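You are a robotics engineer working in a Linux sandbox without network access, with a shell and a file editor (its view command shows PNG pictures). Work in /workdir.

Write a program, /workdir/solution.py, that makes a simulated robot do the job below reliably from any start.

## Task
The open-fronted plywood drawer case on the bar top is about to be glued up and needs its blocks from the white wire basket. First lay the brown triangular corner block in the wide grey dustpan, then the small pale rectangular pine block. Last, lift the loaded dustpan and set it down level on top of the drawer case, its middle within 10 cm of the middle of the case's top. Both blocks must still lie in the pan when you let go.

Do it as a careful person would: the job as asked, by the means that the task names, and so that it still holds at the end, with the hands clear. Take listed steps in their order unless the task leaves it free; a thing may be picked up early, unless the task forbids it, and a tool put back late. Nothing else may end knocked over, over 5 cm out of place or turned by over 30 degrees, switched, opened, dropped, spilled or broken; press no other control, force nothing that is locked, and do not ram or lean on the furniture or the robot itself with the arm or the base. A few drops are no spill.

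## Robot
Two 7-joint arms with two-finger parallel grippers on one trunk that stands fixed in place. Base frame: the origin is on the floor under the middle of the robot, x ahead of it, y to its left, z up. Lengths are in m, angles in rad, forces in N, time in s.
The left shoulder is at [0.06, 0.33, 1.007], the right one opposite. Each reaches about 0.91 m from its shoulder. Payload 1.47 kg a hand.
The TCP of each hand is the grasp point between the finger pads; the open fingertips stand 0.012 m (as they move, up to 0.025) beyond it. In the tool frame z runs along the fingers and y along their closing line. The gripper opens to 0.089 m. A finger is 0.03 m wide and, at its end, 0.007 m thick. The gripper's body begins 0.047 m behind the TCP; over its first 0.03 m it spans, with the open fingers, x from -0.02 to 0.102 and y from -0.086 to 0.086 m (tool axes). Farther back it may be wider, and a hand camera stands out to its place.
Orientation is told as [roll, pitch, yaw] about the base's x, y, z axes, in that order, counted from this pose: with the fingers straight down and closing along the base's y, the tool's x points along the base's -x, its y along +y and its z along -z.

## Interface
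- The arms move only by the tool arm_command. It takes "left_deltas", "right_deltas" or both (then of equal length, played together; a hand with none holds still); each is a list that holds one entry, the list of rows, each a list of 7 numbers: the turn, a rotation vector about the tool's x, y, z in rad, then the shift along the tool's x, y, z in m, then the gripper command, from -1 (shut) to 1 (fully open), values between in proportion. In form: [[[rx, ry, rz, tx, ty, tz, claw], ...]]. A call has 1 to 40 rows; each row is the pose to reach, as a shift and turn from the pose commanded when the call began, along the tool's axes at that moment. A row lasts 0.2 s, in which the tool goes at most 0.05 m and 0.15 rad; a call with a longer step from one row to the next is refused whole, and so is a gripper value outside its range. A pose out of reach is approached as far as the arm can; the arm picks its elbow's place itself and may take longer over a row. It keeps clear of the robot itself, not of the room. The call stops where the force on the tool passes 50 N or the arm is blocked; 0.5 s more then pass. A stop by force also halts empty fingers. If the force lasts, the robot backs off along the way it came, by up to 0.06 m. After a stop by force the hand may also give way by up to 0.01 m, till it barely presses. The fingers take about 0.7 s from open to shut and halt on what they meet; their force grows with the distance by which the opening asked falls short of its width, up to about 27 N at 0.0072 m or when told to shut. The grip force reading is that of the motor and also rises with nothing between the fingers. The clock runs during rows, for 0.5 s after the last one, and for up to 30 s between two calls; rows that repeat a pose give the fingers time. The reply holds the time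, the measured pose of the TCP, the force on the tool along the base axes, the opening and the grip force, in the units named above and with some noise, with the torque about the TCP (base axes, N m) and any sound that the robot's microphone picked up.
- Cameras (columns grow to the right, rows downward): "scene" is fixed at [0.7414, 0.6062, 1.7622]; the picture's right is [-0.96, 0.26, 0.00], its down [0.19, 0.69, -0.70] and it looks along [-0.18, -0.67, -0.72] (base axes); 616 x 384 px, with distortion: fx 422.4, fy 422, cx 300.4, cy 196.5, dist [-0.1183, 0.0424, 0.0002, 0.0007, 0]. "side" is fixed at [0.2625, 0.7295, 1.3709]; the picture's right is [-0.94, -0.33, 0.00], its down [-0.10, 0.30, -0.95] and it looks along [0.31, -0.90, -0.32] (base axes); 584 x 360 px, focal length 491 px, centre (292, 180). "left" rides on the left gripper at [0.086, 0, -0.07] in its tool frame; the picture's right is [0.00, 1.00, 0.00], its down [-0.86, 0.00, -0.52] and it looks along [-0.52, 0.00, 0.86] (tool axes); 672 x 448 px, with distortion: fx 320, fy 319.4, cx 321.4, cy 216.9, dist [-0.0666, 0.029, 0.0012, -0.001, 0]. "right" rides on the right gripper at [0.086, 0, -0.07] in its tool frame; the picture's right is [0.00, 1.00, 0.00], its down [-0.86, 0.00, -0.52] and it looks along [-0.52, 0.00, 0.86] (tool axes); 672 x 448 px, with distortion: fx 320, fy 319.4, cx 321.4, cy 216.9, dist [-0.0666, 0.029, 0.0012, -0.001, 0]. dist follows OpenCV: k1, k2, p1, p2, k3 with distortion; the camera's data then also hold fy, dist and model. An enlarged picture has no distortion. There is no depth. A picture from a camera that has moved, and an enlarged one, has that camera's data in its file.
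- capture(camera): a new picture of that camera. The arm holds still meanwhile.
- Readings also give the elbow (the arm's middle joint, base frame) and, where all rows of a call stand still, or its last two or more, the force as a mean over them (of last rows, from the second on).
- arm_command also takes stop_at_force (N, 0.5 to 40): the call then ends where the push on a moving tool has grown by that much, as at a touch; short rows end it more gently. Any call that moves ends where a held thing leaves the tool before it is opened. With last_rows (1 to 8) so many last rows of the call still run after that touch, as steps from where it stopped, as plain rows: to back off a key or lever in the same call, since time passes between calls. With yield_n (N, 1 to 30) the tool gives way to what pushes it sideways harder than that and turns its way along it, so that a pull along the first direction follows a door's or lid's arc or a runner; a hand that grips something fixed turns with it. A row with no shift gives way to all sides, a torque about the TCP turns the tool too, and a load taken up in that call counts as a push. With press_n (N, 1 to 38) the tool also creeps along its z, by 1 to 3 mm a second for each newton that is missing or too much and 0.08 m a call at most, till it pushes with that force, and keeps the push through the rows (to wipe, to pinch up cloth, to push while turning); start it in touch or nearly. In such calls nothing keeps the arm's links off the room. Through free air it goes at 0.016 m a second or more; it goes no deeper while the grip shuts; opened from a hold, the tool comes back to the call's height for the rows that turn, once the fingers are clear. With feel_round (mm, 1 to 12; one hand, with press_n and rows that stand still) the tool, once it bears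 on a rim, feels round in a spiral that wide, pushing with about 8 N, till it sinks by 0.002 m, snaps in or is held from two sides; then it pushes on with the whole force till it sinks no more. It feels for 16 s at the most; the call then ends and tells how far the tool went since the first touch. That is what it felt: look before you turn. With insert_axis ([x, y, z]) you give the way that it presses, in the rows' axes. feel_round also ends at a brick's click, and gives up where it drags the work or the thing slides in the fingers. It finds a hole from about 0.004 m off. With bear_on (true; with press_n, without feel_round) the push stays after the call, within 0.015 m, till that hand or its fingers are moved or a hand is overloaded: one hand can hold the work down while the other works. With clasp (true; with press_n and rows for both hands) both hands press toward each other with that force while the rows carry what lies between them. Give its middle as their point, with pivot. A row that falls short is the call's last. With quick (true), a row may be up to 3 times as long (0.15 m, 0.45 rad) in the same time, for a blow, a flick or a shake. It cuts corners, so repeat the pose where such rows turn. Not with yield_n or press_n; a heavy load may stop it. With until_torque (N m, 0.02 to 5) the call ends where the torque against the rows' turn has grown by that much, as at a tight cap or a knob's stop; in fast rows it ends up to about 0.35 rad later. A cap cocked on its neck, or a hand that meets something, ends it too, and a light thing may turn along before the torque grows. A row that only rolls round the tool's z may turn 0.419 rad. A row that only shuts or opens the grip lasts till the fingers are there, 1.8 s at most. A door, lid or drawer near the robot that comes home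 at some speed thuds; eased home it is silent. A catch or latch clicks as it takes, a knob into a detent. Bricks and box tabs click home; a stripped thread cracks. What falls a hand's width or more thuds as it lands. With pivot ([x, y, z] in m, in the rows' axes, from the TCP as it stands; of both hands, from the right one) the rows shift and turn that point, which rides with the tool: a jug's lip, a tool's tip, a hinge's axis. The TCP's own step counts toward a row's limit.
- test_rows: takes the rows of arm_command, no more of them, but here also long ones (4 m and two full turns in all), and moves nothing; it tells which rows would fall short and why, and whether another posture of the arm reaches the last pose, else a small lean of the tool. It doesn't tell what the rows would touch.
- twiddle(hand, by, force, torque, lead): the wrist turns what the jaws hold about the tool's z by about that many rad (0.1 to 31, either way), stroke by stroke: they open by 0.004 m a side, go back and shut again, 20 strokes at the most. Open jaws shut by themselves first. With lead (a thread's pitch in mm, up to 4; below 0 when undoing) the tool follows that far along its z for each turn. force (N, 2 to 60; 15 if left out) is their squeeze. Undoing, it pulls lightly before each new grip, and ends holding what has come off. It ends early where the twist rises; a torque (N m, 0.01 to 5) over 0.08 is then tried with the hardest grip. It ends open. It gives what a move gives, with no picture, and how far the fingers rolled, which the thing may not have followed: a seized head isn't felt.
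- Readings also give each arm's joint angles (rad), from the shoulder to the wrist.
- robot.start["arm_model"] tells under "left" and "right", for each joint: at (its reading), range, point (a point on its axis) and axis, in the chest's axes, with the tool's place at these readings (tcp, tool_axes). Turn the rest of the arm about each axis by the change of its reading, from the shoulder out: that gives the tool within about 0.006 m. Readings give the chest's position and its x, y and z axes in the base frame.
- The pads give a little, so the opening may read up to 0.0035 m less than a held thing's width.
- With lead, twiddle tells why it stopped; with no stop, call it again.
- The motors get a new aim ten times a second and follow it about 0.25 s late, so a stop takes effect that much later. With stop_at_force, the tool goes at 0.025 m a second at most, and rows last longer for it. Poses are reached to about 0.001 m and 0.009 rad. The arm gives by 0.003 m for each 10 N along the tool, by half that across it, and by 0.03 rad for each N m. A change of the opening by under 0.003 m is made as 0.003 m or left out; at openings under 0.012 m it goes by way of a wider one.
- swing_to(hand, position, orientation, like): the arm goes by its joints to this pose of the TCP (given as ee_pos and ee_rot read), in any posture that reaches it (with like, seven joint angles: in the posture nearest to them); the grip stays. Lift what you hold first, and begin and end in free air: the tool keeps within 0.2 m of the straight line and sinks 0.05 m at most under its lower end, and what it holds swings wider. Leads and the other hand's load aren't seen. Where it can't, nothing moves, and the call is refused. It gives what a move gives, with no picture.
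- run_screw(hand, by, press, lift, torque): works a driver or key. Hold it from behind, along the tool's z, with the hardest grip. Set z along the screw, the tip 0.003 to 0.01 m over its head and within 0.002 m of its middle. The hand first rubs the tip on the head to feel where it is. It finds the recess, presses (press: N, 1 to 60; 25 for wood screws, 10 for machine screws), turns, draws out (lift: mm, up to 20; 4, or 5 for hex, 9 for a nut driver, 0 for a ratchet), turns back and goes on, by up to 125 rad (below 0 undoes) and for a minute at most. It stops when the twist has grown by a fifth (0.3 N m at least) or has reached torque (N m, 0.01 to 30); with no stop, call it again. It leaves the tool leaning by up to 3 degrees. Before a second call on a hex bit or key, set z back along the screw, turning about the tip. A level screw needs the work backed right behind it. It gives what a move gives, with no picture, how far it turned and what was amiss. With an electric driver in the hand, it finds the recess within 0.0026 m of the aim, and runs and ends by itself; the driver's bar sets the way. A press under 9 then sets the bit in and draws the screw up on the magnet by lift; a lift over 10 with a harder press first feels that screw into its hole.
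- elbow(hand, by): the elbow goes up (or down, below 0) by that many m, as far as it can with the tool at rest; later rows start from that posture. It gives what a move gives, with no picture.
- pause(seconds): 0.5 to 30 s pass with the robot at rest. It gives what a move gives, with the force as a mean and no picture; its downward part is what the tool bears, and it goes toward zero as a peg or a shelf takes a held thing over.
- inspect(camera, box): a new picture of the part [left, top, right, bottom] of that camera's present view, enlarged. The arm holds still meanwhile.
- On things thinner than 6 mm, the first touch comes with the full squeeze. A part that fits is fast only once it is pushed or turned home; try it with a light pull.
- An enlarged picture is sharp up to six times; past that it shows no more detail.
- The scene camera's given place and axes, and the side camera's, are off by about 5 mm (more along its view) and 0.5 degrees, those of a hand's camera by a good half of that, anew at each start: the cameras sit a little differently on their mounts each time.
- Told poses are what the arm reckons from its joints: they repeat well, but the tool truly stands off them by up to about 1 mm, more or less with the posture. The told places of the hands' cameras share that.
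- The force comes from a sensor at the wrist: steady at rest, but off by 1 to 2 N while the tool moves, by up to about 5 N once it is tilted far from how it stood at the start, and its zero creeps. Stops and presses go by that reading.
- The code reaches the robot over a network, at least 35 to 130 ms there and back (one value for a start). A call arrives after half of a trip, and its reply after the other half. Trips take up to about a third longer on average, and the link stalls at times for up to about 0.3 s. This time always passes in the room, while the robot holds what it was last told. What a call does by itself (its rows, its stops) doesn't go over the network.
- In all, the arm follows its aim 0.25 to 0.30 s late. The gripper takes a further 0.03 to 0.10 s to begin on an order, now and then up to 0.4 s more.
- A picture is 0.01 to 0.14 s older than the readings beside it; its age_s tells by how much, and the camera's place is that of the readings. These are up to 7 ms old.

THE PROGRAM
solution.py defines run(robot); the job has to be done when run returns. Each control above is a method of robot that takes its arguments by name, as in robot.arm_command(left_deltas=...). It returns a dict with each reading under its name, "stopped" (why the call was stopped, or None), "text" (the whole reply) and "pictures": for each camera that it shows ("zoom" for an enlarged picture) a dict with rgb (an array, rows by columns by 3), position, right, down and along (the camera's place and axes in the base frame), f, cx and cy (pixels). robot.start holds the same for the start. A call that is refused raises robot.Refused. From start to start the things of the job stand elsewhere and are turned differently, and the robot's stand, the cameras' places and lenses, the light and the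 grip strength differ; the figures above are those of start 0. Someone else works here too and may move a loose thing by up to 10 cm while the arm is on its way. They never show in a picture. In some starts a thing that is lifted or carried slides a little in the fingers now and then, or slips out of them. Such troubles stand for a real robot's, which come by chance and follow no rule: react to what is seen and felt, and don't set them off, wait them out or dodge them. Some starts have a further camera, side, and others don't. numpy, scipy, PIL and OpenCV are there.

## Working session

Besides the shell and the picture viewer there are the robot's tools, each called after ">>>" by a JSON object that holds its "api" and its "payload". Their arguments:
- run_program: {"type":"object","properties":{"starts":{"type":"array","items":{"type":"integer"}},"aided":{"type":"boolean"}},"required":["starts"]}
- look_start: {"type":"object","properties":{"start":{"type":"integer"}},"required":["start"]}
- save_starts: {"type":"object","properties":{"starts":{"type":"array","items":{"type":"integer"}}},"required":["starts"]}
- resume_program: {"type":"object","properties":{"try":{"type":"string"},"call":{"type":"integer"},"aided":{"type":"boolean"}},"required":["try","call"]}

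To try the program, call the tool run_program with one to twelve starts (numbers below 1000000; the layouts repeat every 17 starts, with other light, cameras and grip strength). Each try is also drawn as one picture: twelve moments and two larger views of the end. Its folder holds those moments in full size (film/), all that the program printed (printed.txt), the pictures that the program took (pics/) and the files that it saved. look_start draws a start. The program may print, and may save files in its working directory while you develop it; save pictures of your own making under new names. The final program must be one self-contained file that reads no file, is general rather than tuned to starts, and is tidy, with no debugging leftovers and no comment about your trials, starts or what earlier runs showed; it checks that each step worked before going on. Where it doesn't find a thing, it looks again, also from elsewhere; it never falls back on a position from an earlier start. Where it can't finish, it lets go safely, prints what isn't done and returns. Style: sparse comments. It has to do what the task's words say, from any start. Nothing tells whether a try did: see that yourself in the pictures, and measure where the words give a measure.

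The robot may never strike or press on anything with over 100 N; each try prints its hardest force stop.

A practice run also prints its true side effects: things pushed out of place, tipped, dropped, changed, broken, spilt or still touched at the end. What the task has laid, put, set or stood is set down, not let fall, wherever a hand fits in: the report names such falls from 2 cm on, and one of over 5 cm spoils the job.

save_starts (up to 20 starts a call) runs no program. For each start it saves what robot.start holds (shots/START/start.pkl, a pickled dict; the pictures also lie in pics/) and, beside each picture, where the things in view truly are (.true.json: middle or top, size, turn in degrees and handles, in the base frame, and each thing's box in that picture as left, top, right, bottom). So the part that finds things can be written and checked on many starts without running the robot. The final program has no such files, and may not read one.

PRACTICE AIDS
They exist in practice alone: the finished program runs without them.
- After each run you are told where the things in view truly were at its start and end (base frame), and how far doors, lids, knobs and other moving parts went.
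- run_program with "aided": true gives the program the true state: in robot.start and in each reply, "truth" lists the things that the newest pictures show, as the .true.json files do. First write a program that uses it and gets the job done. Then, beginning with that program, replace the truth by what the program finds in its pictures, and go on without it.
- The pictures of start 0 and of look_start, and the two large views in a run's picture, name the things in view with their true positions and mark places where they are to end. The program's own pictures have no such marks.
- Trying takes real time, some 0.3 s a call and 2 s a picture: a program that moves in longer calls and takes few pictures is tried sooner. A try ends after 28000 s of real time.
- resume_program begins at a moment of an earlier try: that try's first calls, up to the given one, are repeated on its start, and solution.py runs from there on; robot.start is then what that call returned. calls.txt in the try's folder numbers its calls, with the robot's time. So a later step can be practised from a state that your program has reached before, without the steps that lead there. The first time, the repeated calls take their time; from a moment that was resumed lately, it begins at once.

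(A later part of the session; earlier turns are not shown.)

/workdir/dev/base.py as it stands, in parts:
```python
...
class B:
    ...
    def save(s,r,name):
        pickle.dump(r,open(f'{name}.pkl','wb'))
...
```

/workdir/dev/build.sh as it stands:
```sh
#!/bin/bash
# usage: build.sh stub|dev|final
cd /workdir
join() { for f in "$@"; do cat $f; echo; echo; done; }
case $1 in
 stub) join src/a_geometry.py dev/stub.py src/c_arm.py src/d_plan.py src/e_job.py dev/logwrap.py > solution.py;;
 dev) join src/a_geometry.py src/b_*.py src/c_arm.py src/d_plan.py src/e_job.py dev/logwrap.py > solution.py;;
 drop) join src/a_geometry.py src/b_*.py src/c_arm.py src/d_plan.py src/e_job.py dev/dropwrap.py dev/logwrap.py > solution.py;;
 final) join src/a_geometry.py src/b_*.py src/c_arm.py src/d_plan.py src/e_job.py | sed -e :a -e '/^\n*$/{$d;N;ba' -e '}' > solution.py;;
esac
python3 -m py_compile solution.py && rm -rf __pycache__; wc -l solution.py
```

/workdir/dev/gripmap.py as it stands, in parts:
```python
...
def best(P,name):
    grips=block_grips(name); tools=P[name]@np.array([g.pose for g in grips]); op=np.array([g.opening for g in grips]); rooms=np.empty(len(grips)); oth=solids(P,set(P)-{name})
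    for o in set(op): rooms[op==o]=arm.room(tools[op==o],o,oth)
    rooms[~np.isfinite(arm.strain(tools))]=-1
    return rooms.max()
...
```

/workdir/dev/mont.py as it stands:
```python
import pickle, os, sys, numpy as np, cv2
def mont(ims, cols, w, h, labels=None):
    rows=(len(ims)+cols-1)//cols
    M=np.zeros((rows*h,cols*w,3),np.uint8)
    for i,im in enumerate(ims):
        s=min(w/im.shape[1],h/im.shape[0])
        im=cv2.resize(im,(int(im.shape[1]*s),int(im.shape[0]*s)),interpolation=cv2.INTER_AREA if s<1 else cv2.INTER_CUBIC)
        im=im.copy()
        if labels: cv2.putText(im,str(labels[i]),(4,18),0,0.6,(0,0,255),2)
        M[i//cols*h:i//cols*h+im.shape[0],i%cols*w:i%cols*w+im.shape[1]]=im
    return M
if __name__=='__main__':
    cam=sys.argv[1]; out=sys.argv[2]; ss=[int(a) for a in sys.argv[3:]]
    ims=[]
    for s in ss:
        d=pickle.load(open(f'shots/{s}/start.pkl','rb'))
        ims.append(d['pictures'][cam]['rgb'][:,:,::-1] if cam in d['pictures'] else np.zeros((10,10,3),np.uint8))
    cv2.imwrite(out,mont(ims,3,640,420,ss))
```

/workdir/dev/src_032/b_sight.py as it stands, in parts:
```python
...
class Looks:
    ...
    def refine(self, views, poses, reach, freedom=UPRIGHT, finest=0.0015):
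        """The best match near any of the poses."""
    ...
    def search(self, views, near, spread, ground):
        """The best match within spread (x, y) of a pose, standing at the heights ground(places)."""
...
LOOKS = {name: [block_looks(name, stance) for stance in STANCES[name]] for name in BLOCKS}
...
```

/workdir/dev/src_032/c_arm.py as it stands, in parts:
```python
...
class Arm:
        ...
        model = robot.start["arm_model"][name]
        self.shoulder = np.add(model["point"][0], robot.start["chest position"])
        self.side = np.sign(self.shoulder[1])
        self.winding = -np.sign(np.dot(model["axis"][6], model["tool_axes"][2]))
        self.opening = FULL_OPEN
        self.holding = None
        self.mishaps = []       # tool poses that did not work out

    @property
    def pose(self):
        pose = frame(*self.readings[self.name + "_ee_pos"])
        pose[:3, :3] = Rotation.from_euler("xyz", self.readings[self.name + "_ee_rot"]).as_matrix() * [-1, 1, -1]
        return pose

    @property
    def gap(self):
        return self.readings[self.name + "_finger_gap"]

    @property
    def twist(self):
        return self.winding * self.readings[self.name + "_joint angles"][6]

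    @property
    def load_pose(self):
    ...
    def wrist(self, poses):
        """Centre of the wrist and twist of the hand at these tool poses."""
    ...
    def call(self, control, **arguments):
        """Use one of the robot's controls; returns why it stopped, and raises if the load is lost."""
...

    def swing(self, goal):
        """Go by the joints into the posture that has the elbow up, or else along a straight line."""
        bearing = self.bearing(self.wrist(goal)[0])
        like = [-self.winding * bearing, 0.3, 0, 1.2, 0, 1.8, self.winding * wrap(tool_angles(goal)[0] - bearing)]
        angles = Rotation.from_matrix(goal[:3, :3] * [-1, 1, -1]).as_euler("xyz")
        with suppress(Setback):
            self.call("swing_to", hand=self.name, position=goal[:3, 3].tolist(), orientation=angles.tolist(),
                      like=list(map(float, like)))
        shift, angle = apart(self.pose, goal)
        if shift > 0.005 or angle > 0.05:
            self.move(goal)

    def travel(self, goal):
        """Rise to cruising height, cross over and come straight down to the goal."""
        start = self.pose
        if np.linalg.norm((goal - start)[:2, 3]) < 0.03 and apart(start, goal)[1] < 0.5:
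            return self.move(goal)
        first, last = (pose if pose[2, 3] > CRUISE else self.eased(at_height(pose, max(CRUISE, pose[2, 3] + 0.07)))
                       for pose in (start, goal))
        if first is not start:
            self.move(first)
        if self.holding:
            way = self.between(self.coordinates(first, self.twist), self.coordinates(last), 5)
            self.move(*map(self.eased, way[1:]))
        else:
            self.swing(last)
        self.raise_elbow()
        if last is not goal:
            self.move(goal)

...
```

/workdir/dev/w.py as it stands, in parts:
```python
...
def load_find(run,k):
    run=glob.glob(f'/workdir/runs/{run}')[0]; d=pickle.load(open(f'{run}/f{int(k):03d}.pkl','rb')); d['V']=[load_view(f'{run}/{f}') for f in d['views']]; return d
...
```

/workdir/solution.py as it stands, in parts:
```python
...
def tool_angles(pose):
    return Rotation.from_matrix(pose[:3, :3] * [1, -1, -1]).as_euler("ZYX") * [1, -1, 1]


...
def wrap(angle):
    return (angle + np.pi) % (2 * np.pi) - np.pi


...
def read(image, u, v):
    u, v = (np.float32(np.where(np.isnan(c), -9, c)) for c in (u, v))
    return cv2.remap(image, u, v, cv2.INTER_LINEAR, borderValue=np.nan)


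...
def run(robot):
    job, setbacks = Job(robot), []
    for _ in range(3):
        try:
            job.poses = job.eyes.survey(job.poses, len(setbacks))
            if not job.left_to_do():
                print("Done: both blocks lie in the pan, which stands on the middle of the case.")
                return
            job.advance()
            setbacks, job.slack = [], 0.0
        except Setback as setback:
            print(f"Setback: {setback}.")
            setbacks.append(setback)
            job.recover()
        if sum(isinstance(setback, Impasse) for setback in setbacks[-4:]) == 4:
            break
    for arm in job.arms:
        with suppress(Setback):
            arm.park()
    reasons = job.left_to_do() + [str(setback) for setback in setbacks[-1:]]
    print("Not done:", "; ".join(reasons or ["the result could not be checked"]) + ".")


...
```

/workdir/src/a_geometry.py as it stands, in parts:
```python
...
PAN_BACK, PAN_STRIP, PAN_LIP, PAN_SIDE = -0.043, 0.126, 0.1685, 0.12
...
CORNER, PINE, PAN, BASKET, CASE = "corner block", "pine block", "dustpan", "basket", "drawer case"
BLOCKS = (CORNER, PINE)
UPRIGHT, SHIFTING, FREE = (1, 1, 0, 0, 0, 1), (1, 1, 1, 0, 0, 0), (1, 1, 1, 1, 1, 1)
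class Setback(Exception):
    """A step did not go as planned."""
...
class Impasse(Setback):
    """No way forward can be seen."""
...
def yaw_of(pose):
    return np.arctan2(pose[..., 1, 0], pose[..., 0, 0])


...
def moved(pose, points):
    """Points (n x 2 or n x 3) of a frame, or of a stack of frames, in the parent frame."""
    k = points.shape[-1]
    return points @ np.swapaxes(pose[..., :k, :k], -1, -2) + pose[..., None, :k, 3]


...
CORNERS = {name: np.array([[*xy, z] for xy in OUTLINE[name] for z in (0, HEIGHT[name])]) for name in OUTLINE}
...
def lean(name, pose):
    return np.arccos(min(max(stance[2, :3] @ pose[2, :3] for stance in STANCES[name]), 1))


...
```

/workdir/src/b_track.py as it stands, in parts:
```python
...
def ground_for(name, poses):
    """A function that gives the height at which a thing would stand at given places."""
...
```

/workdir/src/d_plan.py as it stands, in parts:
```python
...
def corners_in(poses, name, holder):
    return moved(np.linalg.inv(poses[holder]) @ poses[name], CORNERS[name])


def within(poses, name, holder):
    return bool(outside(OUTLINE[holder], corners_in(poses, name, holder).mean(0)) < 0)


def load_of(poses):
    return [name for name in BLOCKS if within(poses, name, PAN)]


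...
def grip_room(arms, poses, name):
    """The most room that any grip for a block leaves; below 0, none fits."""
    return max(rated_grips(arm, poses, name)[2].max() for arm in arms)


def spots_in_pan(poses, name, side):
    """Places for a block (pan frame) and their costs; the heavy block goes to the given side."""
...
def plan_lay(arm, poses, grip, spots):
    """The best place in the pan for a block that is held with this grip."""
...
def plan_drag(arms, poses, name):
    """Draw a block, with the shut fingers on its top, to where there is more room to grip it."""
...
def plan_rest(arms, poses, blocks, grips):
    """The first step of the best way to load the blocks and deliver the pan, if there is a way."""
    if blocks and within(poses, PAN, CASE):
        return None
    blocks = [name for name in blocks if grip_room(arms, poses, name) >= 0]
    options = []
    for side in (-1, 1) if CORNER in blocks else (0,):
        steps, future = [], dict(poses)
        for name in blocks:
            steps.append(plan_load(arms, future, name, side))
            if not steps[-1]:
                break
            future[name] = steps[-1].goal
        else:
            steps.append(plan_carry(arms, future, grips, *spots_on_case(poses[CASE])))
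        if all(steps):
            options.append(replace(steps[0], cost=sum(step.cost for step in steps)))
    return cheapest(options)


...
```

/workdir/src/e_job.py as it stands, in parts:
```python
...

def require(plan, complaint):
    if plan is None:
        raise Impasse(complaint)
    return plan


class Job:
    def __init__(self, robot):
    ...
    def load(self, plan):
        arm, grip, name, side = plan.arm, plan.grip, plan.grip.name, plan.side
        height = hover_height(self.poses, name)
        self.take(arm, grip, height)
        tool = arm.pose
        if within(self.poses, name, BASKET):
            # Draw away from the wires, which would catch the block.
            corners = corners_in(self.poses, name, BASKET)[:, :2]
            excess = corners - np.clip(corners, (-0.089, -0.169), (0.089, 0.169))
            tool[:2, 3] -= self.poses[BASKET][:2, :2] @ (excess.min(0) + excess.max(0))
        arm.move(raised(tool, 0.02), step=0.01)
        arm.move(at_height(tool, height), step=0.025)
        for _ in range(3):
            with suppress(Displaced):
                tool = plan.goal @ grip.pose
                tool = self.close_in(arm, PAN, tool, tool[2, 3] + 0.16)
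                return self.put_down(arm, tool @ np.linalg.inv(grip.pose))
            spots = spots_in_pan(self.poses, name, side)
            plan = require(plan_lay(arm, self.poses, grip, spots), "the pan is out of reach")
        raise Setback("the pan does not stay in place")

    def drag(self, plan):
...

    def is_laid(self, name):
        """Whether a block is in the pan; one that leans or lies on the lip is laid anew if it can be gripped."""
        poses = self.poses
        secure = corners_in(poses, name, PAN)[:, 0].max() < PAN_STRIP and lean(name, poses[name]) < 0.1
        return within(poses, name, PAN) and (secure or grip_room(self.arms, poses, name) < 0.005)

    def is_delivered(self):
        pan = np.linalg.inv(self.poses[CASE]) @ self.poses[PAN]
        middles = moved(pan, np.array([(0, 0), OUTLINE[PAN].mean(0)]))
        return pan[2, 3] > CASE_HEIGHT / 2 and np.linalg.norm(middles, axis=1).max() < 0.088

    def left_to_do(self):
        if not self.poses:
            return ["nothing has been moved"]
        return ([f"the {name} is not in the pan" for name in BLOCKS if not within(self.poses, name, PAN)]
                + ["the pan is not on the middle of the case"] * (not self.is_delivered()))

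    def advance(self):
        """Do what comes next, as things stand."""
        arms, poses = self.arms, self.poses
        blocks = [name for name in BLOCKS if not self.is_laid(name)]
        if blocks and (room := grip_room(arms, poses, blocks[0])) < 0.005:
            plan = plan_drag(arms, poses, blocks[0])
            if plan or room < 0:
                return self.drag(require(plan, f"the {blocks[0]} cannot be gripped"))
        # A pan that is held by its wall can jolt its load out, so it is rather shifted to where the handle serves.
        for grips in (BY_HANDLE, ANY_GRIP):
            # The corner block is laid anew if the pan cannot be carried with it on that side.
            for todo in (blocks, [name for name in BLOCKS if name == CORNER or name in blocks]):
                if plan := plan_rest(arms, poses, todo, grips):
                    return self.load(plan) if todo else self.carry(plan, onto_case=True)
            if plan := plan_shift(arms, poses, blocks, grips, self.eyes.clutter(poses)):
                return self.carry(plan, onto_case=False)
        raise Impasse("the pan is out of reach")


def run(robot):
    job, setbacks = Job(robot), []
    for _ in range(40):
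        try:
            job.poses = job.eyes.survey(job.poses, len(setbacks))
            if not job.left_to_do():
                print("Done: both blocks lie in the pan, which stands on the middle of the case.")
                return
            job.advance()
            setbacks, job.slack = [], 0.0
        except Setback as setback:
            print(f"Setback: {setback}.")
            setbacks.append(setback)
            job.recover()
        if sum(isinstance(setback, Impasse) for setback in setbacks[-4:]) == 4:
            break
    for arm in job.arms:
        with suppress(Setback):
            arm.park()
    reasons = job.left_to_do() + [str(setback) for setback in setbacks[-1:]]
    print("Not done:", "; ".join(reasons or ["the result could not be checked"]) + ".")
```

```bash
cd /workdir; cut -c1-330 runs/035_start103/log.txt
```

```text
1 swing_to left n0 sfNone t3.6 p[0.4501, 0.26, 1.4101] r[  0.  57. 180.] q[0.3, -0.6, -0.0, 1.8, -0.3, 1.0, 0.3] e1.27 gap0.0888 F[0.5, 0.3, 0.3] T[-0.03, 0.08, -0.03]  
2 swing_to right n0 sfNone t9.9 p[0.4499, -0.26, 1.4102] r[   0.   57. -180.] q[-0.6, 0.2, 1.6, 0.7, 2.3, -1.6, -2.7] e1.29 gap0.0888 F[0.2, 2.3, -0.1] T[-0.19, -0.02, -0.32]  
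3 capture left
4 capture right
5 arm_command left n4 sfNone t11.6 p[0.429, 0.2596, 1.3599] r[  0.  32. 180.] q[0.3, -0.4, -0.0, 1.5, -0.2, 1.5, 0.3] e1.29 gap0.0888 F[0.4, 0.1, 0.5] T[-0.02, 0.1, -0.01]  
6 arm_command right n4 sfNone t12.5 p[0.4464, -0.2602, 1.4014] r[ -0.  54. 180.] q[-0.1, 0.2, 1.0, 0.5, 2.3, -1.7, -2.8] e1.28 gap0.0888 F[0.1, 2.7, -0.5] T[-0.24, -0.06, -0.33]   |right hand out of reach, approached as far as the arm can: row 1 (row 1: joint 6 at its end (1 is at the shoulder); short by 0.004 m and 0.052 rad)
### Setback: the right arm did not arrive (out of reach).
7 swing_to left n0 sfNone t14.2 p[0.4498, 0.4497, 1.4098] r[ -0.  57. 180.] q[-0.5, -0.6, -0.0, 1.7, 0.5, 1.1, -0.5] e1.28 gap0.0888 F[0.7, 0.3, 0.3] T[-0.03, 0.1, -0.04]  
REFUSED swing_to it found no way there; nothing moved
8 arm_command right n5 sfNone t16.6 p[0.4492, -0.4508, 1.4076] r[ -0.  58. 180.] q[-1.1, 0.5, 2.1, 0.5, 2.1, -1.6, -3.1] e1.28 gap0.0888 F[0.6, 2.0, -0.5] T[-0.17, -0.02, -0.28]  
9 capture left
10 capture right
11 arm_command right n4 sfNone t17.6 p[0.4496, -0.4494, 1.4076] r[   0.   57. -180.] q[-1.1, 0.4, 2.1, 0.5, 2.1, -1.6, -3.1] e1.28 gap0.0888 F[0.2, 2.0, -0.5] T[-0.17, -0.04, -0.26]   |right hand out of reach, approached as far as the arm can: row 1 (row 1: joint 6, 7 at its end (1 is at the shoulder); short by 0.011 m and 0.122
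### Setback: the right arm did not arrive (out of reach).
REFUSED swing_to it found no way there; nothing moved
12 arm_command right n8 sfNone t20.1 p[0.4489, -0.1989, 1.4073] r[   0.   58. -180.] q[0.2, 0.3, 1.0, 0.4, 2.0, -1.7, -2.6] e1.28 gap0.0888 F[0.5, 2.6, -0.7] T[-0.22, -0.05, -0.33]   |right hand out of reach, approached as far as the arm can: row 7 (row 7: joint 6 at its end (1 is at the shoulder); short by 0.02 m and 0.0 rad)
### Setback: the right arm did not arrive (out of reach).
13 swing_to left n0 sfNone t21.8 p[0.4203, 0.5606, 1.3799] r[ -0.  58. 146.] q[-0.2, -0.1, -0.8, 1.3, 1.0, 1.8, -1.3] e1.30 gap0.0888 F[0.8, 0.5, 0.0] T[-0.04, 0.07, -0.1]  
REFUSED swing_to it found no way there; nothing moved
14 arm_command right n10 sfNone t23.8 p[0.4431, -0.2758, 1.4015] r[   0.   58. -173.] q[0.6, -0.1, -0.4, 0.9, 3.0, -1.3, -3.1] e1.30 gap0.0888 F[0.2, 2.5, -0.4] T[-0.19, -0.04, -0.32]   |right hand out of reach, approached as far as the arm can: row 3 (row 3: joint 7 at its end (1 is at the shoulder); short by 0.032 m and 0.052 
### Not done: nothing has been moved; the right arm did not arrive (out of reach).
```

```bash
cd /workdir; grep -h "^[0-9]* swing_to" runs/0[23]*/log.txt | sed 's/.*q\[//; s/\].*//' | python3 -c "
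import sys,numpy as np
q=np.array([eval(l) for l in sys.stdin]); print(len(q)); print(np.percentile(q,[0,0.5,5,50,95,99.5,100],axis=0).round(1))
print(q[(q[:,5]<0.5)|(abs(q[:,4])>1.6)])"; grep -c REFUSED runs/0[23]*/log.txt | grep -v ':0'; python3 -c "
from PIL import Image
fs=['433_left','434_right','437_left','438_right','456_left','457_right','460_left','461_right','466_right','476_left','489_right','493_right']
im=Image.new('RGB',(504*4,336*3))
for i,f in enumerate(fs): im.paste(Image.open(f'runs/033_start82/pics/{f}.png').resize((504,336)),(504*(i%4),336*(i//4)))
im.save('dev/m1.png')"; tail -75 runs/033_start82/calls.txt | tr '\n' ';'
```

```text
1423
[[-1.2 -0.8 -0.9  0.7 -1.1 -1.6 -2.7]
 [-0.9 -0.7 -0.9  1.  -0.9  1.  -2.2]
 [-0.5 -0.6 -0.8  1.2 -0.7  1.  -1.3]
 [ 0.3 -0.6  0.   1.7 -0.3  1.1  0.3]
 [ 0.9  0.2  0.1  1.8  1.   1.8  0.8]
 [ 1.3  0.4  0.5  2.1  1.   2.   1.7]
 [ 1.6  0.6  1.6  2.3  2.3  2.2  2.3]]
[[-0.6  0.2  1.6  0.7  2.3 -1.6 -2.7]]
runs/035_start103/log.txt:3
376 808.0 s arm_command;377 809.6 s arm_command;378 814.2 s arm_command;379 815.5 s arm_command;380 815.6 s capture;381 820.6 s arm_command;382 820.7 s capture;383 821.7 s arm_command;384 824.7 s arm_command;385 825.8 s arm_command;386 826.8 s arm_command;387 828.9 s arm_command;388 830.6 s arm_command;389 833.7 s swing_to;390 834.9 s arm_command;391 837.6 s swing_to;392 837.7 s capture;393 837.8 s capture;394 839.2 s arm_command;395 840.8 s arm_command;396 840.9 s capture;397 841.0 s capture;398 854.7 s swing_to;399 856.7 s swing_to;400 857.8 s elbow;401 858.9 s arm_command;402 859.0 s capture;403 864.6 s arm_command;404 864.6 s capture;405 865.6 s arm_command;406 868.9 s arm_command;407 869.9 s arm_command;408 872.6 s arm_command;409 873.9 s arm_command;410 875.4 s arm_command;411 878.7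 s swing_to;412 880.4 s arm_command;413 882.2 s swing_to;414 882.2 s capture;415 882.4 s capture;416 883.8 s arm_command;417 885.3 s arm_command;418 885.4 s capture;419 885.5 s capture;420 897.3 s swing_to;421 900.1 s swing_to;422 901.2 s elbow;423 902.8 s arm_command;424 902.9 s capture;425 908.5 s arm_command;426 908.6 s capture;427 909.6 s arm_command;428 913.0 s arm_command;429 914.2 s arm_command;430 916.9 s arm_command;431 920.3 s arm_command;432 920.4 s capture;433 920.5 s capture;434 920.6 s capture;435 924.5 s arm_command;436 924.6 s capture;437 924.8 s capture;438 929.1 s arm_command;439 930.2 s arm_command;440 932.2 s arm_command;441 933.2 s arm_command;442 935.8 s swing_to;443 937.1 s arm_command;444 939.9 s swing_to;445 940.0 s capture;446 940.1 s capture;447 941.5 s arm_command;448 943.1 s arm_command;449 943.2 s capture;450 943.3 s capture;
```

View /workdir/dev/m1.png

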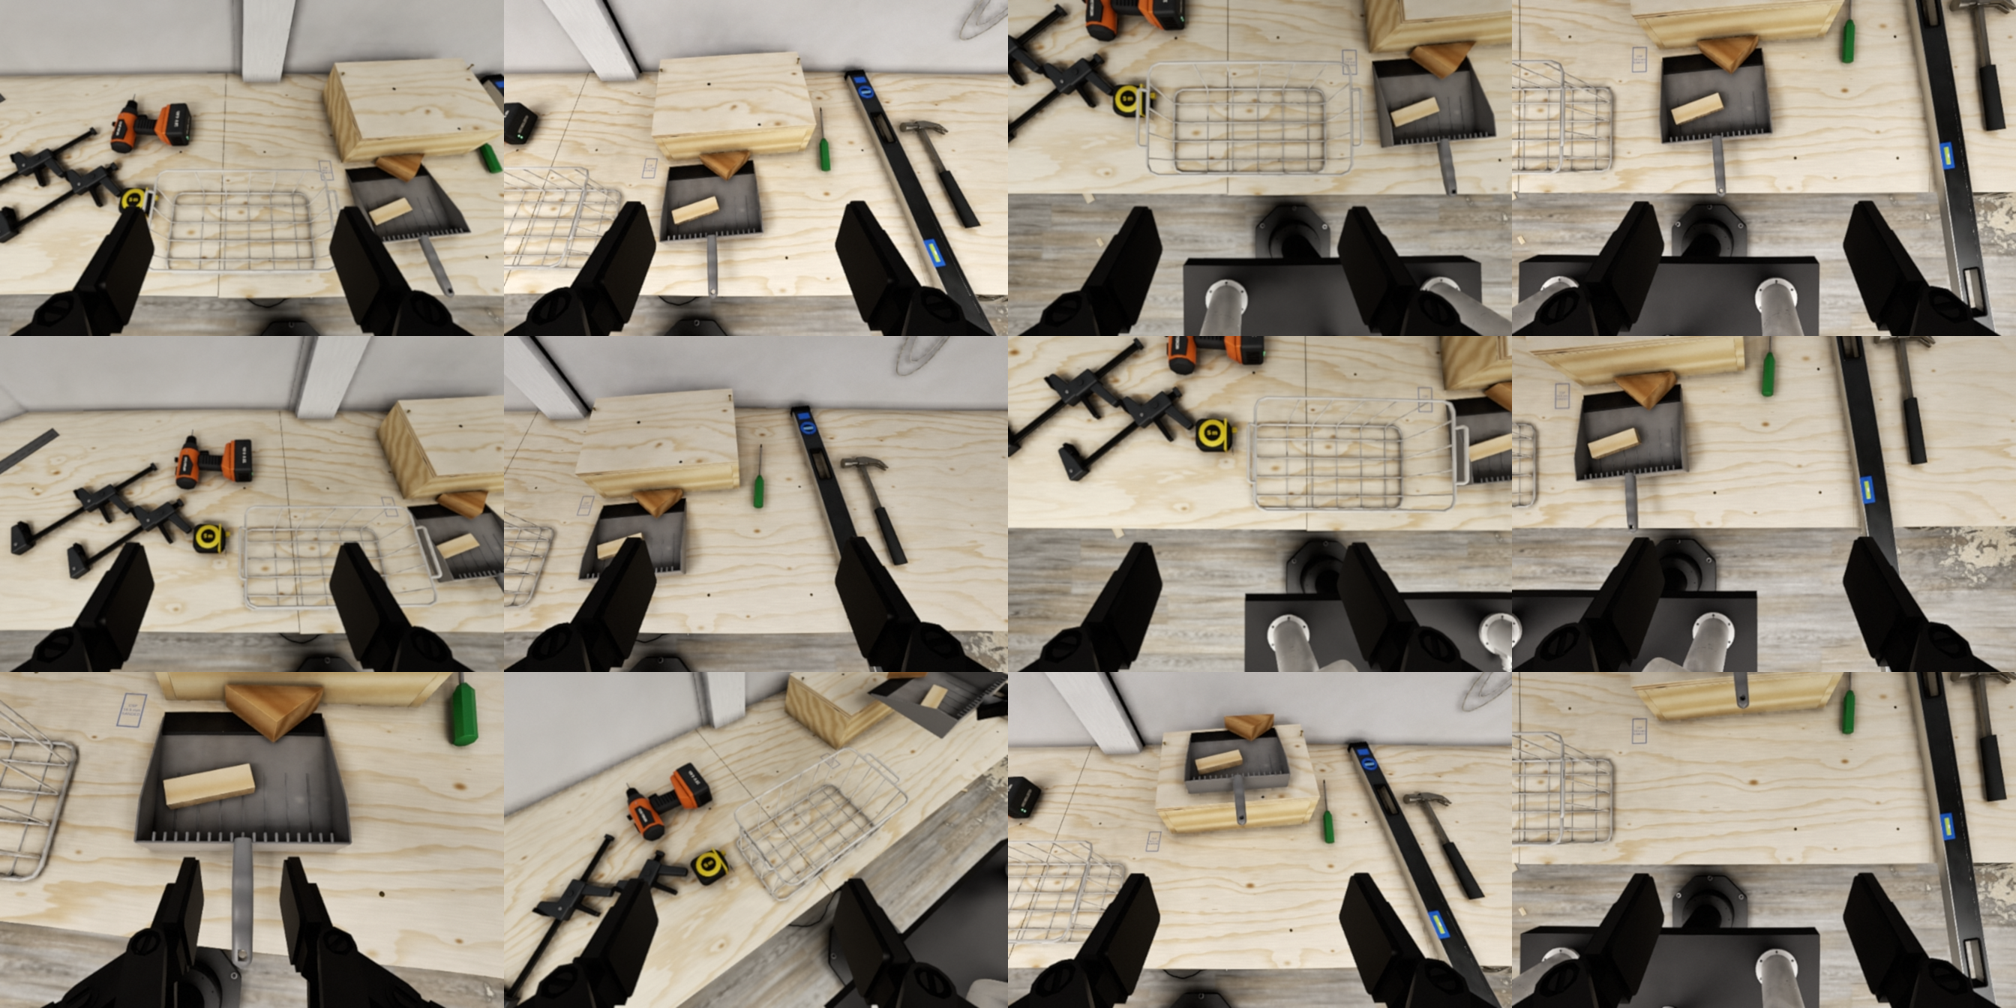

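```bash
cd /workdir; cat > /tmp/ed.py <<'E'
def sub(f,a,b):
    s=open(f).read(); assert s.count(a)==1,(f,a,s.count(a)); open(f,'w').write(s.replace(a,b))
E
cp /tmp/ed.py dev/ed.py; python3 - <<'E'
exec(open('dev/ed.py').read())
sub('src/c_arm.py','''    @property
    def twist(self):
        return self.winding * self.readings[self.name + "_joint angles"][6]
''','''    @property
    def joints(self):
        return self.readings[self.name + "_joint angles"]

    @property
    def twist(self):
        return self.winding * self.joints[6]
''')
sub('src/c_arm.py','''    def swing(self, goal):
        """Go by the joints into the posture that has the elbow up, or else along a straight line."""
        bearing = self.bearing(self.wrist(goal)[0])
        like = [-self.winding * bearing, 0.3, 0, 1.2, 0, 1.8, self.winding * wrap(tool_angles(goal)[0] - bearing)]
        angles = Rotation.from_matrix(goal[:3, :3] * [-1, 1, -1]).as_euler("xyz")
        with suppress(Setback):
            self.call("swing_to", hand=self.name, position=goal[:3, 3].tolist(), orientation=angles.tolist(),
                      like=list(map(float, like)))
        shift''','''    def swing(self, goal, like):
        angles = Rotation.from_matrix(goal[:3, :3] * [-1, 1, -1]).as_euler("xyz")
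        with suppress(Setback):
            self.call("swing_to", hand=self.name, position=goal[:3, 3].tolist(), orientation=angles.tolist(),
                      like=list(map(float, like)))

    def cross_over(self, goal):
        """Go by the joints into the posture that has the elbow up, or else along a straight line."""
        start, joints = self.pose, self.joints
        bearing = self.bearing(self.wrist(goal)[0])
        twist = wrap(tool_angles(goal)[0] - bearing)
        self.swing(goal, [-self.winding * bearing, 0.3, 0, 1.2, 0, 1.8, self.winding * twist])
        if self.joints[5] < 0:
            # The wrist has come out bent over backward, where it has little play.
            self.swing(start, joints)
        shift''')
sub('src/c_arm.py','self.swing(last)','self.cross_over(last)')
E
dev/build.sh dev; sed -i 's/for _ in range(40):/for _ in range(1):/; s/^            job.advance()/            pass/' solution.py
```

```text
1387 solution.py
```

>>> {"api": "run_program", "payload": {"starts": [103], "aided": true}}

```text
start 103: the program ran to its end; ended at 41 s after 13 calls; force stops 0; side effects: none; picture: runs/036_start103/film.png
truly, at the start (base frame, m): corner block middle [0.4, -0.06, 0.92], turned -90.0 degrees; dustpan middle [0.417, -0.456, 0.927], turned -80.0 degrees; pine block middle [0.4, 0.08, 0.91], turned 0.0 degrees; plywood drawer case middle [0.815, -0.454, 0.965], turned -93.0 degrees; freezer basket middle [0.4, 0.01, 0.98], turned 0.0 degrees; tape hook middle [0.433, 0.238, 0.917], slid to -0.0 (shut 0.0, open 0.6); tape measure lock middle [0.48, 0.234, 0.917], slid to 0.0 (shut 0.0, open 0.013); heavy program button middle [0.25, -0.208, 0.815], slid to -0.0 (shut 0.0, open 0.002); normal program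 button middle [0.25, -0.232, 0.815], slid to -0.0 (shut 0.0, open 0.002); tape measure middle [0.468, 0.281, 0.917], turned -90.0 degrees; eco program button middle [0.25, -0.255, 0.815], slid to -0.0 (shut 0.0, open 0.002)
truly, at the end (base frame, m): corner block middle [0.4, -0.06, 0.92], turned -90.0 degrees; dustpan middle [0.417, -0.456, 0.927], turned -80.0 degrees; pine block middle [0.4, 0.08, 0.91], turned 0.0 degrees; plywood drawer case middle [0.815, -0.454, 0.965], turned -93.0 degrees
truly, parts that move: tape hook slides from 0 (shut) to 600 (open) mm: -0 at the start, -0 to -0 on the way, -0 at the end; tape measure lock slides from 0 (shut) to 13 (open) mm: 0 at the start, 0 to 0 on the way, 0 at the end; heavy program button slides from 0 (shut) to 2 (open) mm: -0 at the start, -0 to -0 on the way, -0 at the end; normal program button slides from 0 (shut) to 2 (open) mm: -0 at the start, -0 to -0 on the way, -0 at the end; eco program button slides from 0 (shut) to 2 (open) mm: -0 at the start, -0 to -0 on the way, -0 at the end; started screw slides from 0 (shut) to 16 (open) mm: 0.1 at the start, 0.1 to 0.1 on the way, 0.1 at the end
[13] Not done: the corner block is not in the pan; the pine block is not in the pan; the pan is not on the middle of the case.
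```

```bash
cd /workdir; cut -c1-330 $(ls -d runs/*_start103 | tail -1)/log.txt
```

```text
1 swing_to left n0 sfNone t3.6 p[0.4501, 0.26, 1.4101] r[  0.  57. 180.] q[0.3, -0.6, -0.0, 1.8, -0.3, 1.0, 0.3] e1.27 gap0.0888 F[0.5, 0.3, 0.3] T[-0.03, 0.08, -0.03]  
2 swing_to right n0 sfNone t9.9 p[0.4499, -0.26, 1.4102] r[   0.   57. -180.] q[-0.6, 0.2, 1.6, 0.7, 2.3, -1.6, -2.7] e1.29 gap0.0888 F[0.2, 2.3, -0.1] T[-0.19, -0.02, -0.32]  
3 swing_to right n0 sfNone t16.9 p[0.2282, -0.3181, 1.3173] r[ 0.  0. -0.] q[1.1, -0.7, -0.3, 1.4, -0.3, 2.4, -2.5] e1.27 gap0.0888 F[0.1, 0.1, -0.3] T[-0.01, 0.01, 0.0]  
4 arm_command right n23 sfNone t22.9 p[0.4105, -0.2701, 1.3935] r[  -0.   47. -148.] q[0.2, -0.6, -0.2, 1.7, 0.3, 1.3, -0.5] e1.28 gap0.0888 F[0.4, 1.1, -0.1] T[-0.1, 0.03, -0.07]  
5 arm_command right n5 sfNone t24.5 p[0.45, -0.26, 1.41] r[   1.   57. -180.] q[-0.1, -0.7, 0.2, 1.8, 0.0, 1.0, 0.1] e1.27 gap0.0888 F[0.1, 2.2, -0.8] T[-0.18, -0.09, -0.28]  
6 capture left
7 capture right
8 arm_command right n4 sfNone t26.3 p[0.4293, -0.26, 1.3599] r[   0.   32. -180.] q[-0.1, -0.5, 0.2, 1.5, 0.0, 1.5, 0.1] e1.29 gap0.0888 F[0.1, 1.3, -0.5] T[-0.17, -0.04, -0.11]  
9 arm_command left n4 sfNone t27.9 p[0.4295, 0.2599, 1.3597] r[  0.  32. 180.] q[0.3, -0.4, -0.0, 1.5, -0.2, 1.6, 0.3] e1.29 gap0.0888 F[0.5, 0.3, -0.1] T[-0.04, 0.06, -0.01]  
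10 capture left
11 capture right
  ? 1 find drawer case v4 q0.54 s2.67 at [0.815, -0.449, 0.965] yaw-93 st0 lean0 err +0,+5,-0 +0.4deg 1.0s
  ? 2 find basket v4 q0.65 s2.40 at [0.4, 0.012, 0.972] yaw-0 st0 lean0 err +0,+2,+0 -0.2deg 1.8s
  ? 3 find dustpan v4 q0.48 s1.27 at [0.427, -0.514, 0.918] yaw-80 st0 lean0 err -1,+4,+0 +0.3deg 2.2s
  ? 4 find corner block v4 q0.64 s2.14 at [0.385, -0.04, 0.92] yaw-90 st0 lean0 err +1,+3,+0 +0.2deg 1.5s
  ? 5 find pine block v4 q0.62 s3.14 at [0.4, 0.084, 0.91] yaw-0 st0 lean0 err +0,+4,+0 -0.3deg 1.2s
12 swing_to left n0 sfNone t38.4 p[0.4201, 0.5601, 1.3799] r[  0.  57. 146.] q[-0.2, -0.1, -0.8, 1.3, 1.0, 1.8, -1.3] e1.30 gap0.0888 F[0.8, 0.4, -0.1] T[-0.05, 0.04, -0.09]  
13 swing_to right n0 sfNone t40.9 p[0.4196, -0.5604, 1.3796] r[   0.   57. -146.] q[-0.2, -0.1, -0.8, 1.3, 1.0, 1.8, -1.3] e1.30 gap0.0888 F[0.2, 1.4, 0.0] T[-0.1, 0.02, -0.14]  
### Not done: the corner block is not in the pan; the pine block is not in the pan; the pan is not on the middle of the case.
```

```bash
cd /workdir; python3 - <<'E'
exec(open('dev/ed.py').read())
sub('src/d_plan.py','''def load_of(poses):''','''def lies_in_pan(poses, name, limit=PAN_LIP + 0.01):
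    return within(poses, name, PAN) and corners_in(poses, name, PAN)[:, 0].max() < limit


def load_of(poses):''')
sub('src/d_plan.py','''    blocks = [name for name in blocks if grip_room(arms, poses, name) >= 0]
''','''    # A block that has yet to be dragged free is left out of the reckoning.
    blocks = [name for name in blocks if within(poses, name, PAN) or grip_room(arms, poses, name) >= 0]
''')
s=open('src/e_job.py').read()
a=s.index('    def is_laid('); b=s.index('    def is_delivered(')
open('src/e_job.py','w').write(s[:a]+s[b:])
sub('src/e_job.py','''for name in BLOCKS if not within(self.poses, name, PAN)]''','''for name in BLOCKS if not lies_in_pan(self.poses, name)]''')
sub('src/e_job.py','''        arms, poses = self.arms, self.poses
        blocks = [name for name in BLOCKS if not self.is_laid(name)]
        if blocks and (room := grip_room(arms, poses, blocks[0])) < 0.005:
            plan = plan_drag(arms, poses, blocks[0])
            if plan or room < 0:
                return self.drag(require(plan, f"the {blocks[0]} cannot be gripped"))
''','''        arms, poses, blocks = self.arms, self.poses, []
        for name in BLOCKS:
            # A block that leans in the pan or lies on its lip is laid anew, if it can be.
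            if lies_in_pan(poses, name, PAN_STRIP) and lean(name, poses[name]) < 0.1:
                continue
            room = grip_room(arms, poses, name)
            if room < 0.005 and not blocks:
                if plan := plan_drag(arms, poses, name):
                    return self.drag(plan)
                if room < 0 and not within(poses, name, PAN):
                    raise Impasse(f"the {name} cannot be gripped")
            if room >= 0 or not lies_in_pan(poses, name):
                blocks.append(name)
''')
sub('src/e_job.py','''def require(plan, complaint):
    if plan is None:
        raise Impasse(complaint)
    return plan


''','')
sub('src/e_job.py','''            spots = spots_in_pan(self.poses, name, side)
            plan = require(plan_lay(arm, self.poses, grip, spots), "the pan is out of reach")
''','''            plan = plan_lay(arm, self.poses, grip, spots_in_pan(self.poses, name, side))
            if not plan:
                raise Setback("the pan has moved out of reach")
''')
E
dev/build.sh dev
```

```text
1388 solution.py
```

>>> {"api": "resume_program", "payload": {"try": "033_start82", "call": 410, "aided": true}}

```text
start 82: the program ran to its end; ended at 1184 s after 98 calls; force stops 0; side effects: dustpan was dropped, not set down; dustpan was let fall 5 cm into its place; picture: runs/037_start82/film.png
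truly, at the start (base frame, m): corner block middle [0.55, 0.19, 0.92], turned -90.0 degrees; dustpan middle [0.533, -0.248, 0.927], turned -65.0 degrees; pine block middle [0.55, 0.33, 0.91], turned 0.0 degrees; plywood drawer case middle [0.888, -0.223, 0.965], turned 95.0 degrees; freezer basket middle [0.55, 0.26, 0.98], turned 0.0 degrees; heavy program button middle [0.4, 0.042, 0.815], slid to -0.0 (shut 0.0, open 0.002); normal program button middle [0.4, 0.018, 0.815], slid to -0.0 (shut 0.0, open 0.002); eco program button middle [0.4, -0.005, 0.815], slid to -0.0 (shut 0.0, open 0.002); glass program button middle [0.4, -0.029, 0.815], slid to -0.0 (shut 0.0, open 0.002); rapid program button middle [0.4, -0.052, 0.815], slid to -0.0 (shut 0.0, open 0.002); rinse program button middle [0.4, -0.076, 0.815], slid to -0.0 (shut 0.0, open 0.002)
truly, at the end (base frame, m): corner block middle [0.742, -0.198, 0.914], turned 53.0 degrees; dustpan middle [0.561, -0.175, 0.927], turned 6.0 degrees; pine block middle [0.596, -0.13, 0.908], turned 114.0 degrees; plywood drawer case middle [0.888, -0.223, 0.965], turned 95.0 degrees
truly, parts that move: heavy program button slides from 0 (shut) to 2 (open) mm: -0 at the start, -0 to -0 on the way, -0 at the end; normal program button slides from 0 (shut) to 2 (open) mm: -0 at the start, -0 to -0 on the way, -0 at the end; eco program button slides from 0 (shut) to 2 (open) mm: -0 at the start, -0 to -0 on the way, -0 at the end; glass program button slides from 0 (shut) to 2 (open) mm: -0 at the start, -0 to -0 on the way, -0 at the end; rapid program button slides from 0 (shut) to 2 (open) mm: -0 at the start, -0 to -0 on the way, -0 at the end; rinse program button slides from 0 (shut) to 2 (open) mm: -0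 at the start, -0 to -0 on the way, -0 at the end; cancel button slides from 0 (shut) to 2 (open) mm: -0 at the start, -0 to -0 on the way, -0 at the end; dishwasher start button slides from 0 (shut) to 2 (open) mm: -0 at the start, -0 to -0 on the way, -0 at the end
[24] Setback: the corner block could not be found.
[48] Setback: the corner block could not be found.
[72] Setback: the corner block could not be found.
[96] Setback: the corner block could not be found.
[98] Not done: nothing has been moved; the corner block could not be found.
```

```bash
cd /workdir; grep -E '^  \?' runs/037_start82/log.txt | head -14 | cut -c1-160; cat dev/w.py | head -60
```

```text
  ? 1 find drawer case v4 q0.27 s3.10 at [0.892, -0.222, 0.965] yaw-85 st0 lean0 err +4,+1,-0 -0.1deg 0.9s
  ? 2 find basket v4 q0.62 s2.97 at [0.552, 0.262, 0.972] yaw0 st0 lean0 err +2,+2,+0 +0.3deg 1.7s
  ? 3 find dustpan v4 q0.49 s2.28 at [0.626, -0.166, 0.918] yaw6 st0 lean0 err +3,+3,+0 -0.2deg 2.1s
  ? 4 find corner block v4 q0.30 s4.19 at [0.721, -0.199, 0.926] yaw-38 st0 lean16 TRUE [0.742, -0.198, 0.914] tilt 171 10.4s
  ? 5 find pine block v4 q0.68 s3.86 at [0.6, -0.13, 0.908] yaw-66 st0 lean0 err +4,+0,+0 -0.4deg 2.1s
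  ? 6 find drawer case v8 q0.29 s5.72 at [0.893, -0.223, 0.965] yaw95 st0 lean0 err +5,+0,+0 +0.1deg 1.2s
  ? 7 find corner block v8 q0.14 s7.78 at [0.725, -0.2, 0.917] yaw-40 st0 lean0 TRUE [0.742, -0.198, 0.914] tilt 171 16.4s
  ? 8 find corner block v12 q0.16 s12.00 at [0.72, -0.199, 0.914] yaw-37 st0 lean0 TRUE [0.742, -0.198, 0.914] tilt 171 22.6s
  ? 9 find drawer case v4 q0.33 s2.57 at [0.893, -0.223, 0.965] yaw-85 st0 lean0 err +5,+0,+0 +0.1deg 0.6s
  ? 10 find basket v4 q0.68 s2.07 at [0.551, 0.26, 0.972] yaw-0 st0 lean0 err +1,-0,+0 -0.1deg 1.3s
  ? 11 find dustpan v4 q0.43 s1.79 at [0.627, -0.164, 0.918] yaw6 st0 lean0 err +4,+4,+0 +0.3deg 1.6s
  ? 12 find corner block v4 q0.21 s2.83 at [0.71, -0.188, 0.931] yaw59 st1 lean0 TRUE [0.742, -0.198, 0.914] tilt 171 8.6s
  ? 13 find pine block v4 q0.62 s3.12 at [0.6, -0.13, 0.908] yaw-66 st0 lean0 err +4,+0,+0 -0.0deg 1.8s
  ? 14 find corner block v8 q0.14 s7.73 at [0.72, -0.198, 0.914] yaw-37 st0 lean0 TRUE [0.742, -0.198, 0.914] tilt 171 16.4s
import sys,time,glob,pickle,os; sys.path.insert(0,'/workdir/dev')
from mont import mont
for f in ('a_geometry','b_sight','b_track'): exec(open(f'/workdir/src/{f}.py').read())
def load_view(f):
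    d=pickle.load(open(f,'rb')); v=View(d['picture']); v.balance(*d['colour']); v.position=d['position']
    v.hidden=np.unpackbits(d['hidden'])[:v.hidden.size].reshape(v.hidden.shape).copy(); v.picture=d['picture']; v.file=f; return v
def load_find(run,k):
    run=glob.glob(f'/workdir/runs/{run}')[0]; d=pickle.load(open(f'{run}/f{int(k):03d}.pkl','rb')); d['V']=[load_view(f'{run}/{f}') for f in d['views']]; return d
def undist(p):
    K=np.array([[p['f'],0,p['cx']],[0,p['fy'],p['cy']],[0,0,1]]); return cv2.undistort(p['rgb'],K,np.array(p['dist']))[:,:,::-1].copy()
def show(v,q):
    if q=='rgb': return undist(v.picture)
    m=v.cue(q,0) if q in CUES else (v.light+2.2)*1.8 if q=='light' else (v.warmth+0.25)*10
    im=cv2.applyColorMap(np.clip(np.nan_to_num(m)*50,0,255).astype(np.uint8),cv2.COLORMAP_TURBO); im[v.hidden>0]//=2; im[v.hidden>0]+=60; return im
def crop(v,name,pose,q,size=330,dots=True):
    u=v.pixels(moved(pose,CORNERS[name])).T; c=u.mean(0); h=max(np.ptp(u,axis=0).max()*0.8,30)
    if not np.isfinite(h+c).all(): return np.zeros((size,size,3),np.uint8)
    s=size/2/h; im=cv2.warpAffine(show(v,q),np.array([[s,0,size/2-s*c[0]],[0,s,size/2-s*c[1]]]),(size,size),flags=cv2.INTER_CUBIC)
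    for p in (u-c)*s+size/2 if dots else []: cv2.circle(im,(int(p[0]),int(p[1])),2,(0,0,255),-1)
    return im
if __name__=='__main__':
    ims=[];L=[]; qs=sys.argv[1].split(',')
    for a in sys.argv[2:]:
        d=load_find(*a.split(':')); n=d['name']; pose=d['true'] if d['true'] is not None else d['pose']; looks=LOOKS[n][stance_of(n,pose)]
        for q in qs:
            for v in d['V']:
                e=[p.evidence(v,d['pose'][None],0.003)[:,0] for p in looks.parts]
                ims.append(crop(v,n,d['pose'],q)); L.append(' '.join(f'{a/max(b,1e-6):.2f}' for a,b in e))
    cv2.imwrite('/workdir/dev/m1.png',mont(ims,max(4,min(len(ims),4*(len(ims)>12)+4)),240,240,L))
```

```bash
cd /workdir; python3 dev/w.py rgb,brown,warmth 037_start82:4
```

```text
(no output)
```

View /workdir/dev/m1.png

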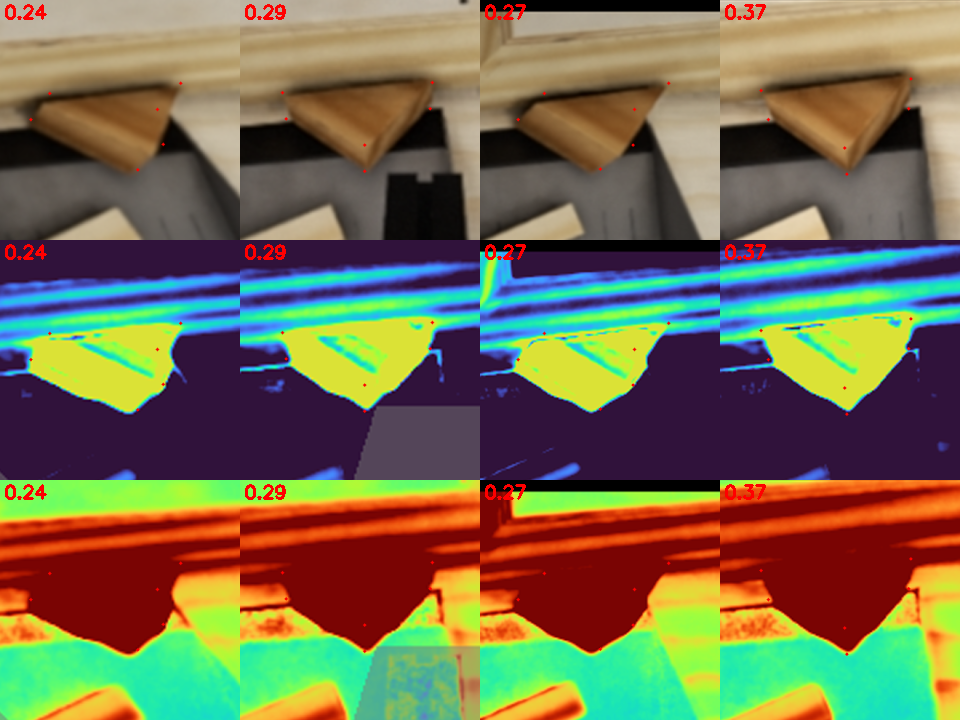

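```bash
cd /workdir; cat > dev/t1.py <<'E'
exec(open('/workdir/dev/w.py').read().split("if __name__")[0])
for a in sys.argv[1:]:
    d=load_find(*a.split(':')); n=d['name']; V=d['V']; P=d['poses']; g=ground_for(n,P)
    t=time.time(); best=LOOKS[n][0].search(V,P[PAN],(0.2,0.2),g)
    s=f"{a} v{len(V)} flat q{best.quality:.2f} {np.round(best.pose[:3,3],3)} {np.degrees(yaw_of(best.pose)):.0f} {time.time()-t:.1f}s"
    for reach in (0.015,0.008):
        m=LOOKS[n][0].refine(V,np.array([best.pose]*4),reach,FREE); c=moved(m.pose,CORNERS[n])
        s+=f" | q{m.quality:.2f} lean{np.degrees(lean(n,m.pose)):.0f} {np.round(m.pose[:3,3],3)} {np.degrees(yaw_of(m.pose)):.0f} rest{(c[:,2]-g(c)).min():.3f}"
    print(s)
E
python3 dev/t1.py 037_start82:4 037_start82:7 037_start82:8 037_start82:12 037_start82:14 032_start77:48 032_start77:51 032_start77:40 032_start84:36 032_start84:37 032_start86:32 032_start86:42 032_start86:4
```

```text
037_start82:4 v4 flat q0.20 [ 0.744 -0.195  0.895] -38 0.4s | q0.30 lean16 [ 0.739 -0.195  0.901] -38 rest0.001 | q0.30 lean16 [ 0.739 -0.195  0.902] -39 rest0.001
037_start82:7 v8 flat q0.14 [ 0.749 -0.198  0.898] -40 0.8s | q0.29 lean18 [ 0.739 -0.2    0.893] -38 rest-0.016 | q0.28 lean15 [ 0.74  -0.195  0.901] -39 rest-0.002
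037_start82:8 v12 flat q0.14 [ 0.743 -0.197  0.898] -36 1.2s | q0.27 lean18 [ 0.739 -0.2    0.893] -38 rest-0.017 | q0.25 lean16 [ 0.739 -0.195  0.9  ] -38 rest-0.001
037_start82:12 v4 flat q0.14 [ 0.752 -0.179  0.898] -38 0.4s | q0.31 lean18 [ 0.739 -0.199  0.892] -38 rest-0.013 | q0.26 lean15 [ 0.741 -0.193  0.899] -38 rest-0.006
037_start82:14 v8 flat q0.11 [ 0.742 -0.195  0.898] -37 0.8s | q0.28 lean19 [ 0.739 -0.2    0.893] -38 rest-0.016 | q0.24 lean14 [ 0.74  -0.195  0.9  ] -39 rest-0.000
032_start77:48 v4 flat q0.45 [ 0.55  -0.204  0.898] 174 0.4s | q0.51 lean5 [ 0.549 -0.205  0.903] 173 rest0.000 | q0.50 lean5 [ 0.549 -0.205  0.902] 173 rest0.000
032_start77:51 v8 flat q0.48 [ 0.549 -0.203  0.898] 173 0.8s | q0.54 lean7 [ 0.548 -0.204  0.904] 172 rest0.002 | q0.53 lean6 [ 0.548 -0.204  0.903] 172 rest0.002
032_start77:40 v4 flat q0.61 [ 0.534 -0.211  0.898] -172 0.4s | q0.64 lean1 [ 0.533 -0.21   0.901] -173 rest0.002 | q0.64 lean1 [ 0.533 -0.21   0.901] -173 rest0.003
032_start84:36 v4 flat q0.56 [ 0.46  -0.146  0.898] 177 0.4s | q0.59 lean4 [ 0.459 -0.144  0.895] 176 rest-0.007 | q0.59 lean4 [ 0.459 -0.144  0.895] 175 rest-0.007
032_start84:37 v4 flat q0.64 [ 0.544 -0.081  0.898] -85 0.5s | q0.68 lean14 [ 0.548 -0.08   0.898] -85 rest-0.005 | q0.68 lean15 [ 0.548 -0.08   0.898] -85 rest-0.005
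032_start86:32 v4 flat q0.68 [ 0.384 -0.618  0.898] 177 0.4s | q0.67 lean2 [ 0.383 -0.626  0.888] 178 rest-0.012 | q0.67 lean2 [ 0.384 -0.618  0.898] 176 rest-0.003
032_start86:42 v4 flat q0.57 [ 0.836 -0.523  1.038] -105 0.4s | q0.66 lean14 [ 0.841 -0.527  1.042] -103 rest-0.012 | q0.65 lean13 [ 0.842 -0.527  1.041] -103 rest-0.012
032_start86:4 v4 flat q0.00 [ 0.175 -0.623  0.895] 104 0.4s | q0.00 lean15 [ 0.179 -0.625  0.887] 103 rest-0.024 | q0.00 lean3 [ 0.177 -0.623  0.899] 110 rest0.002
```

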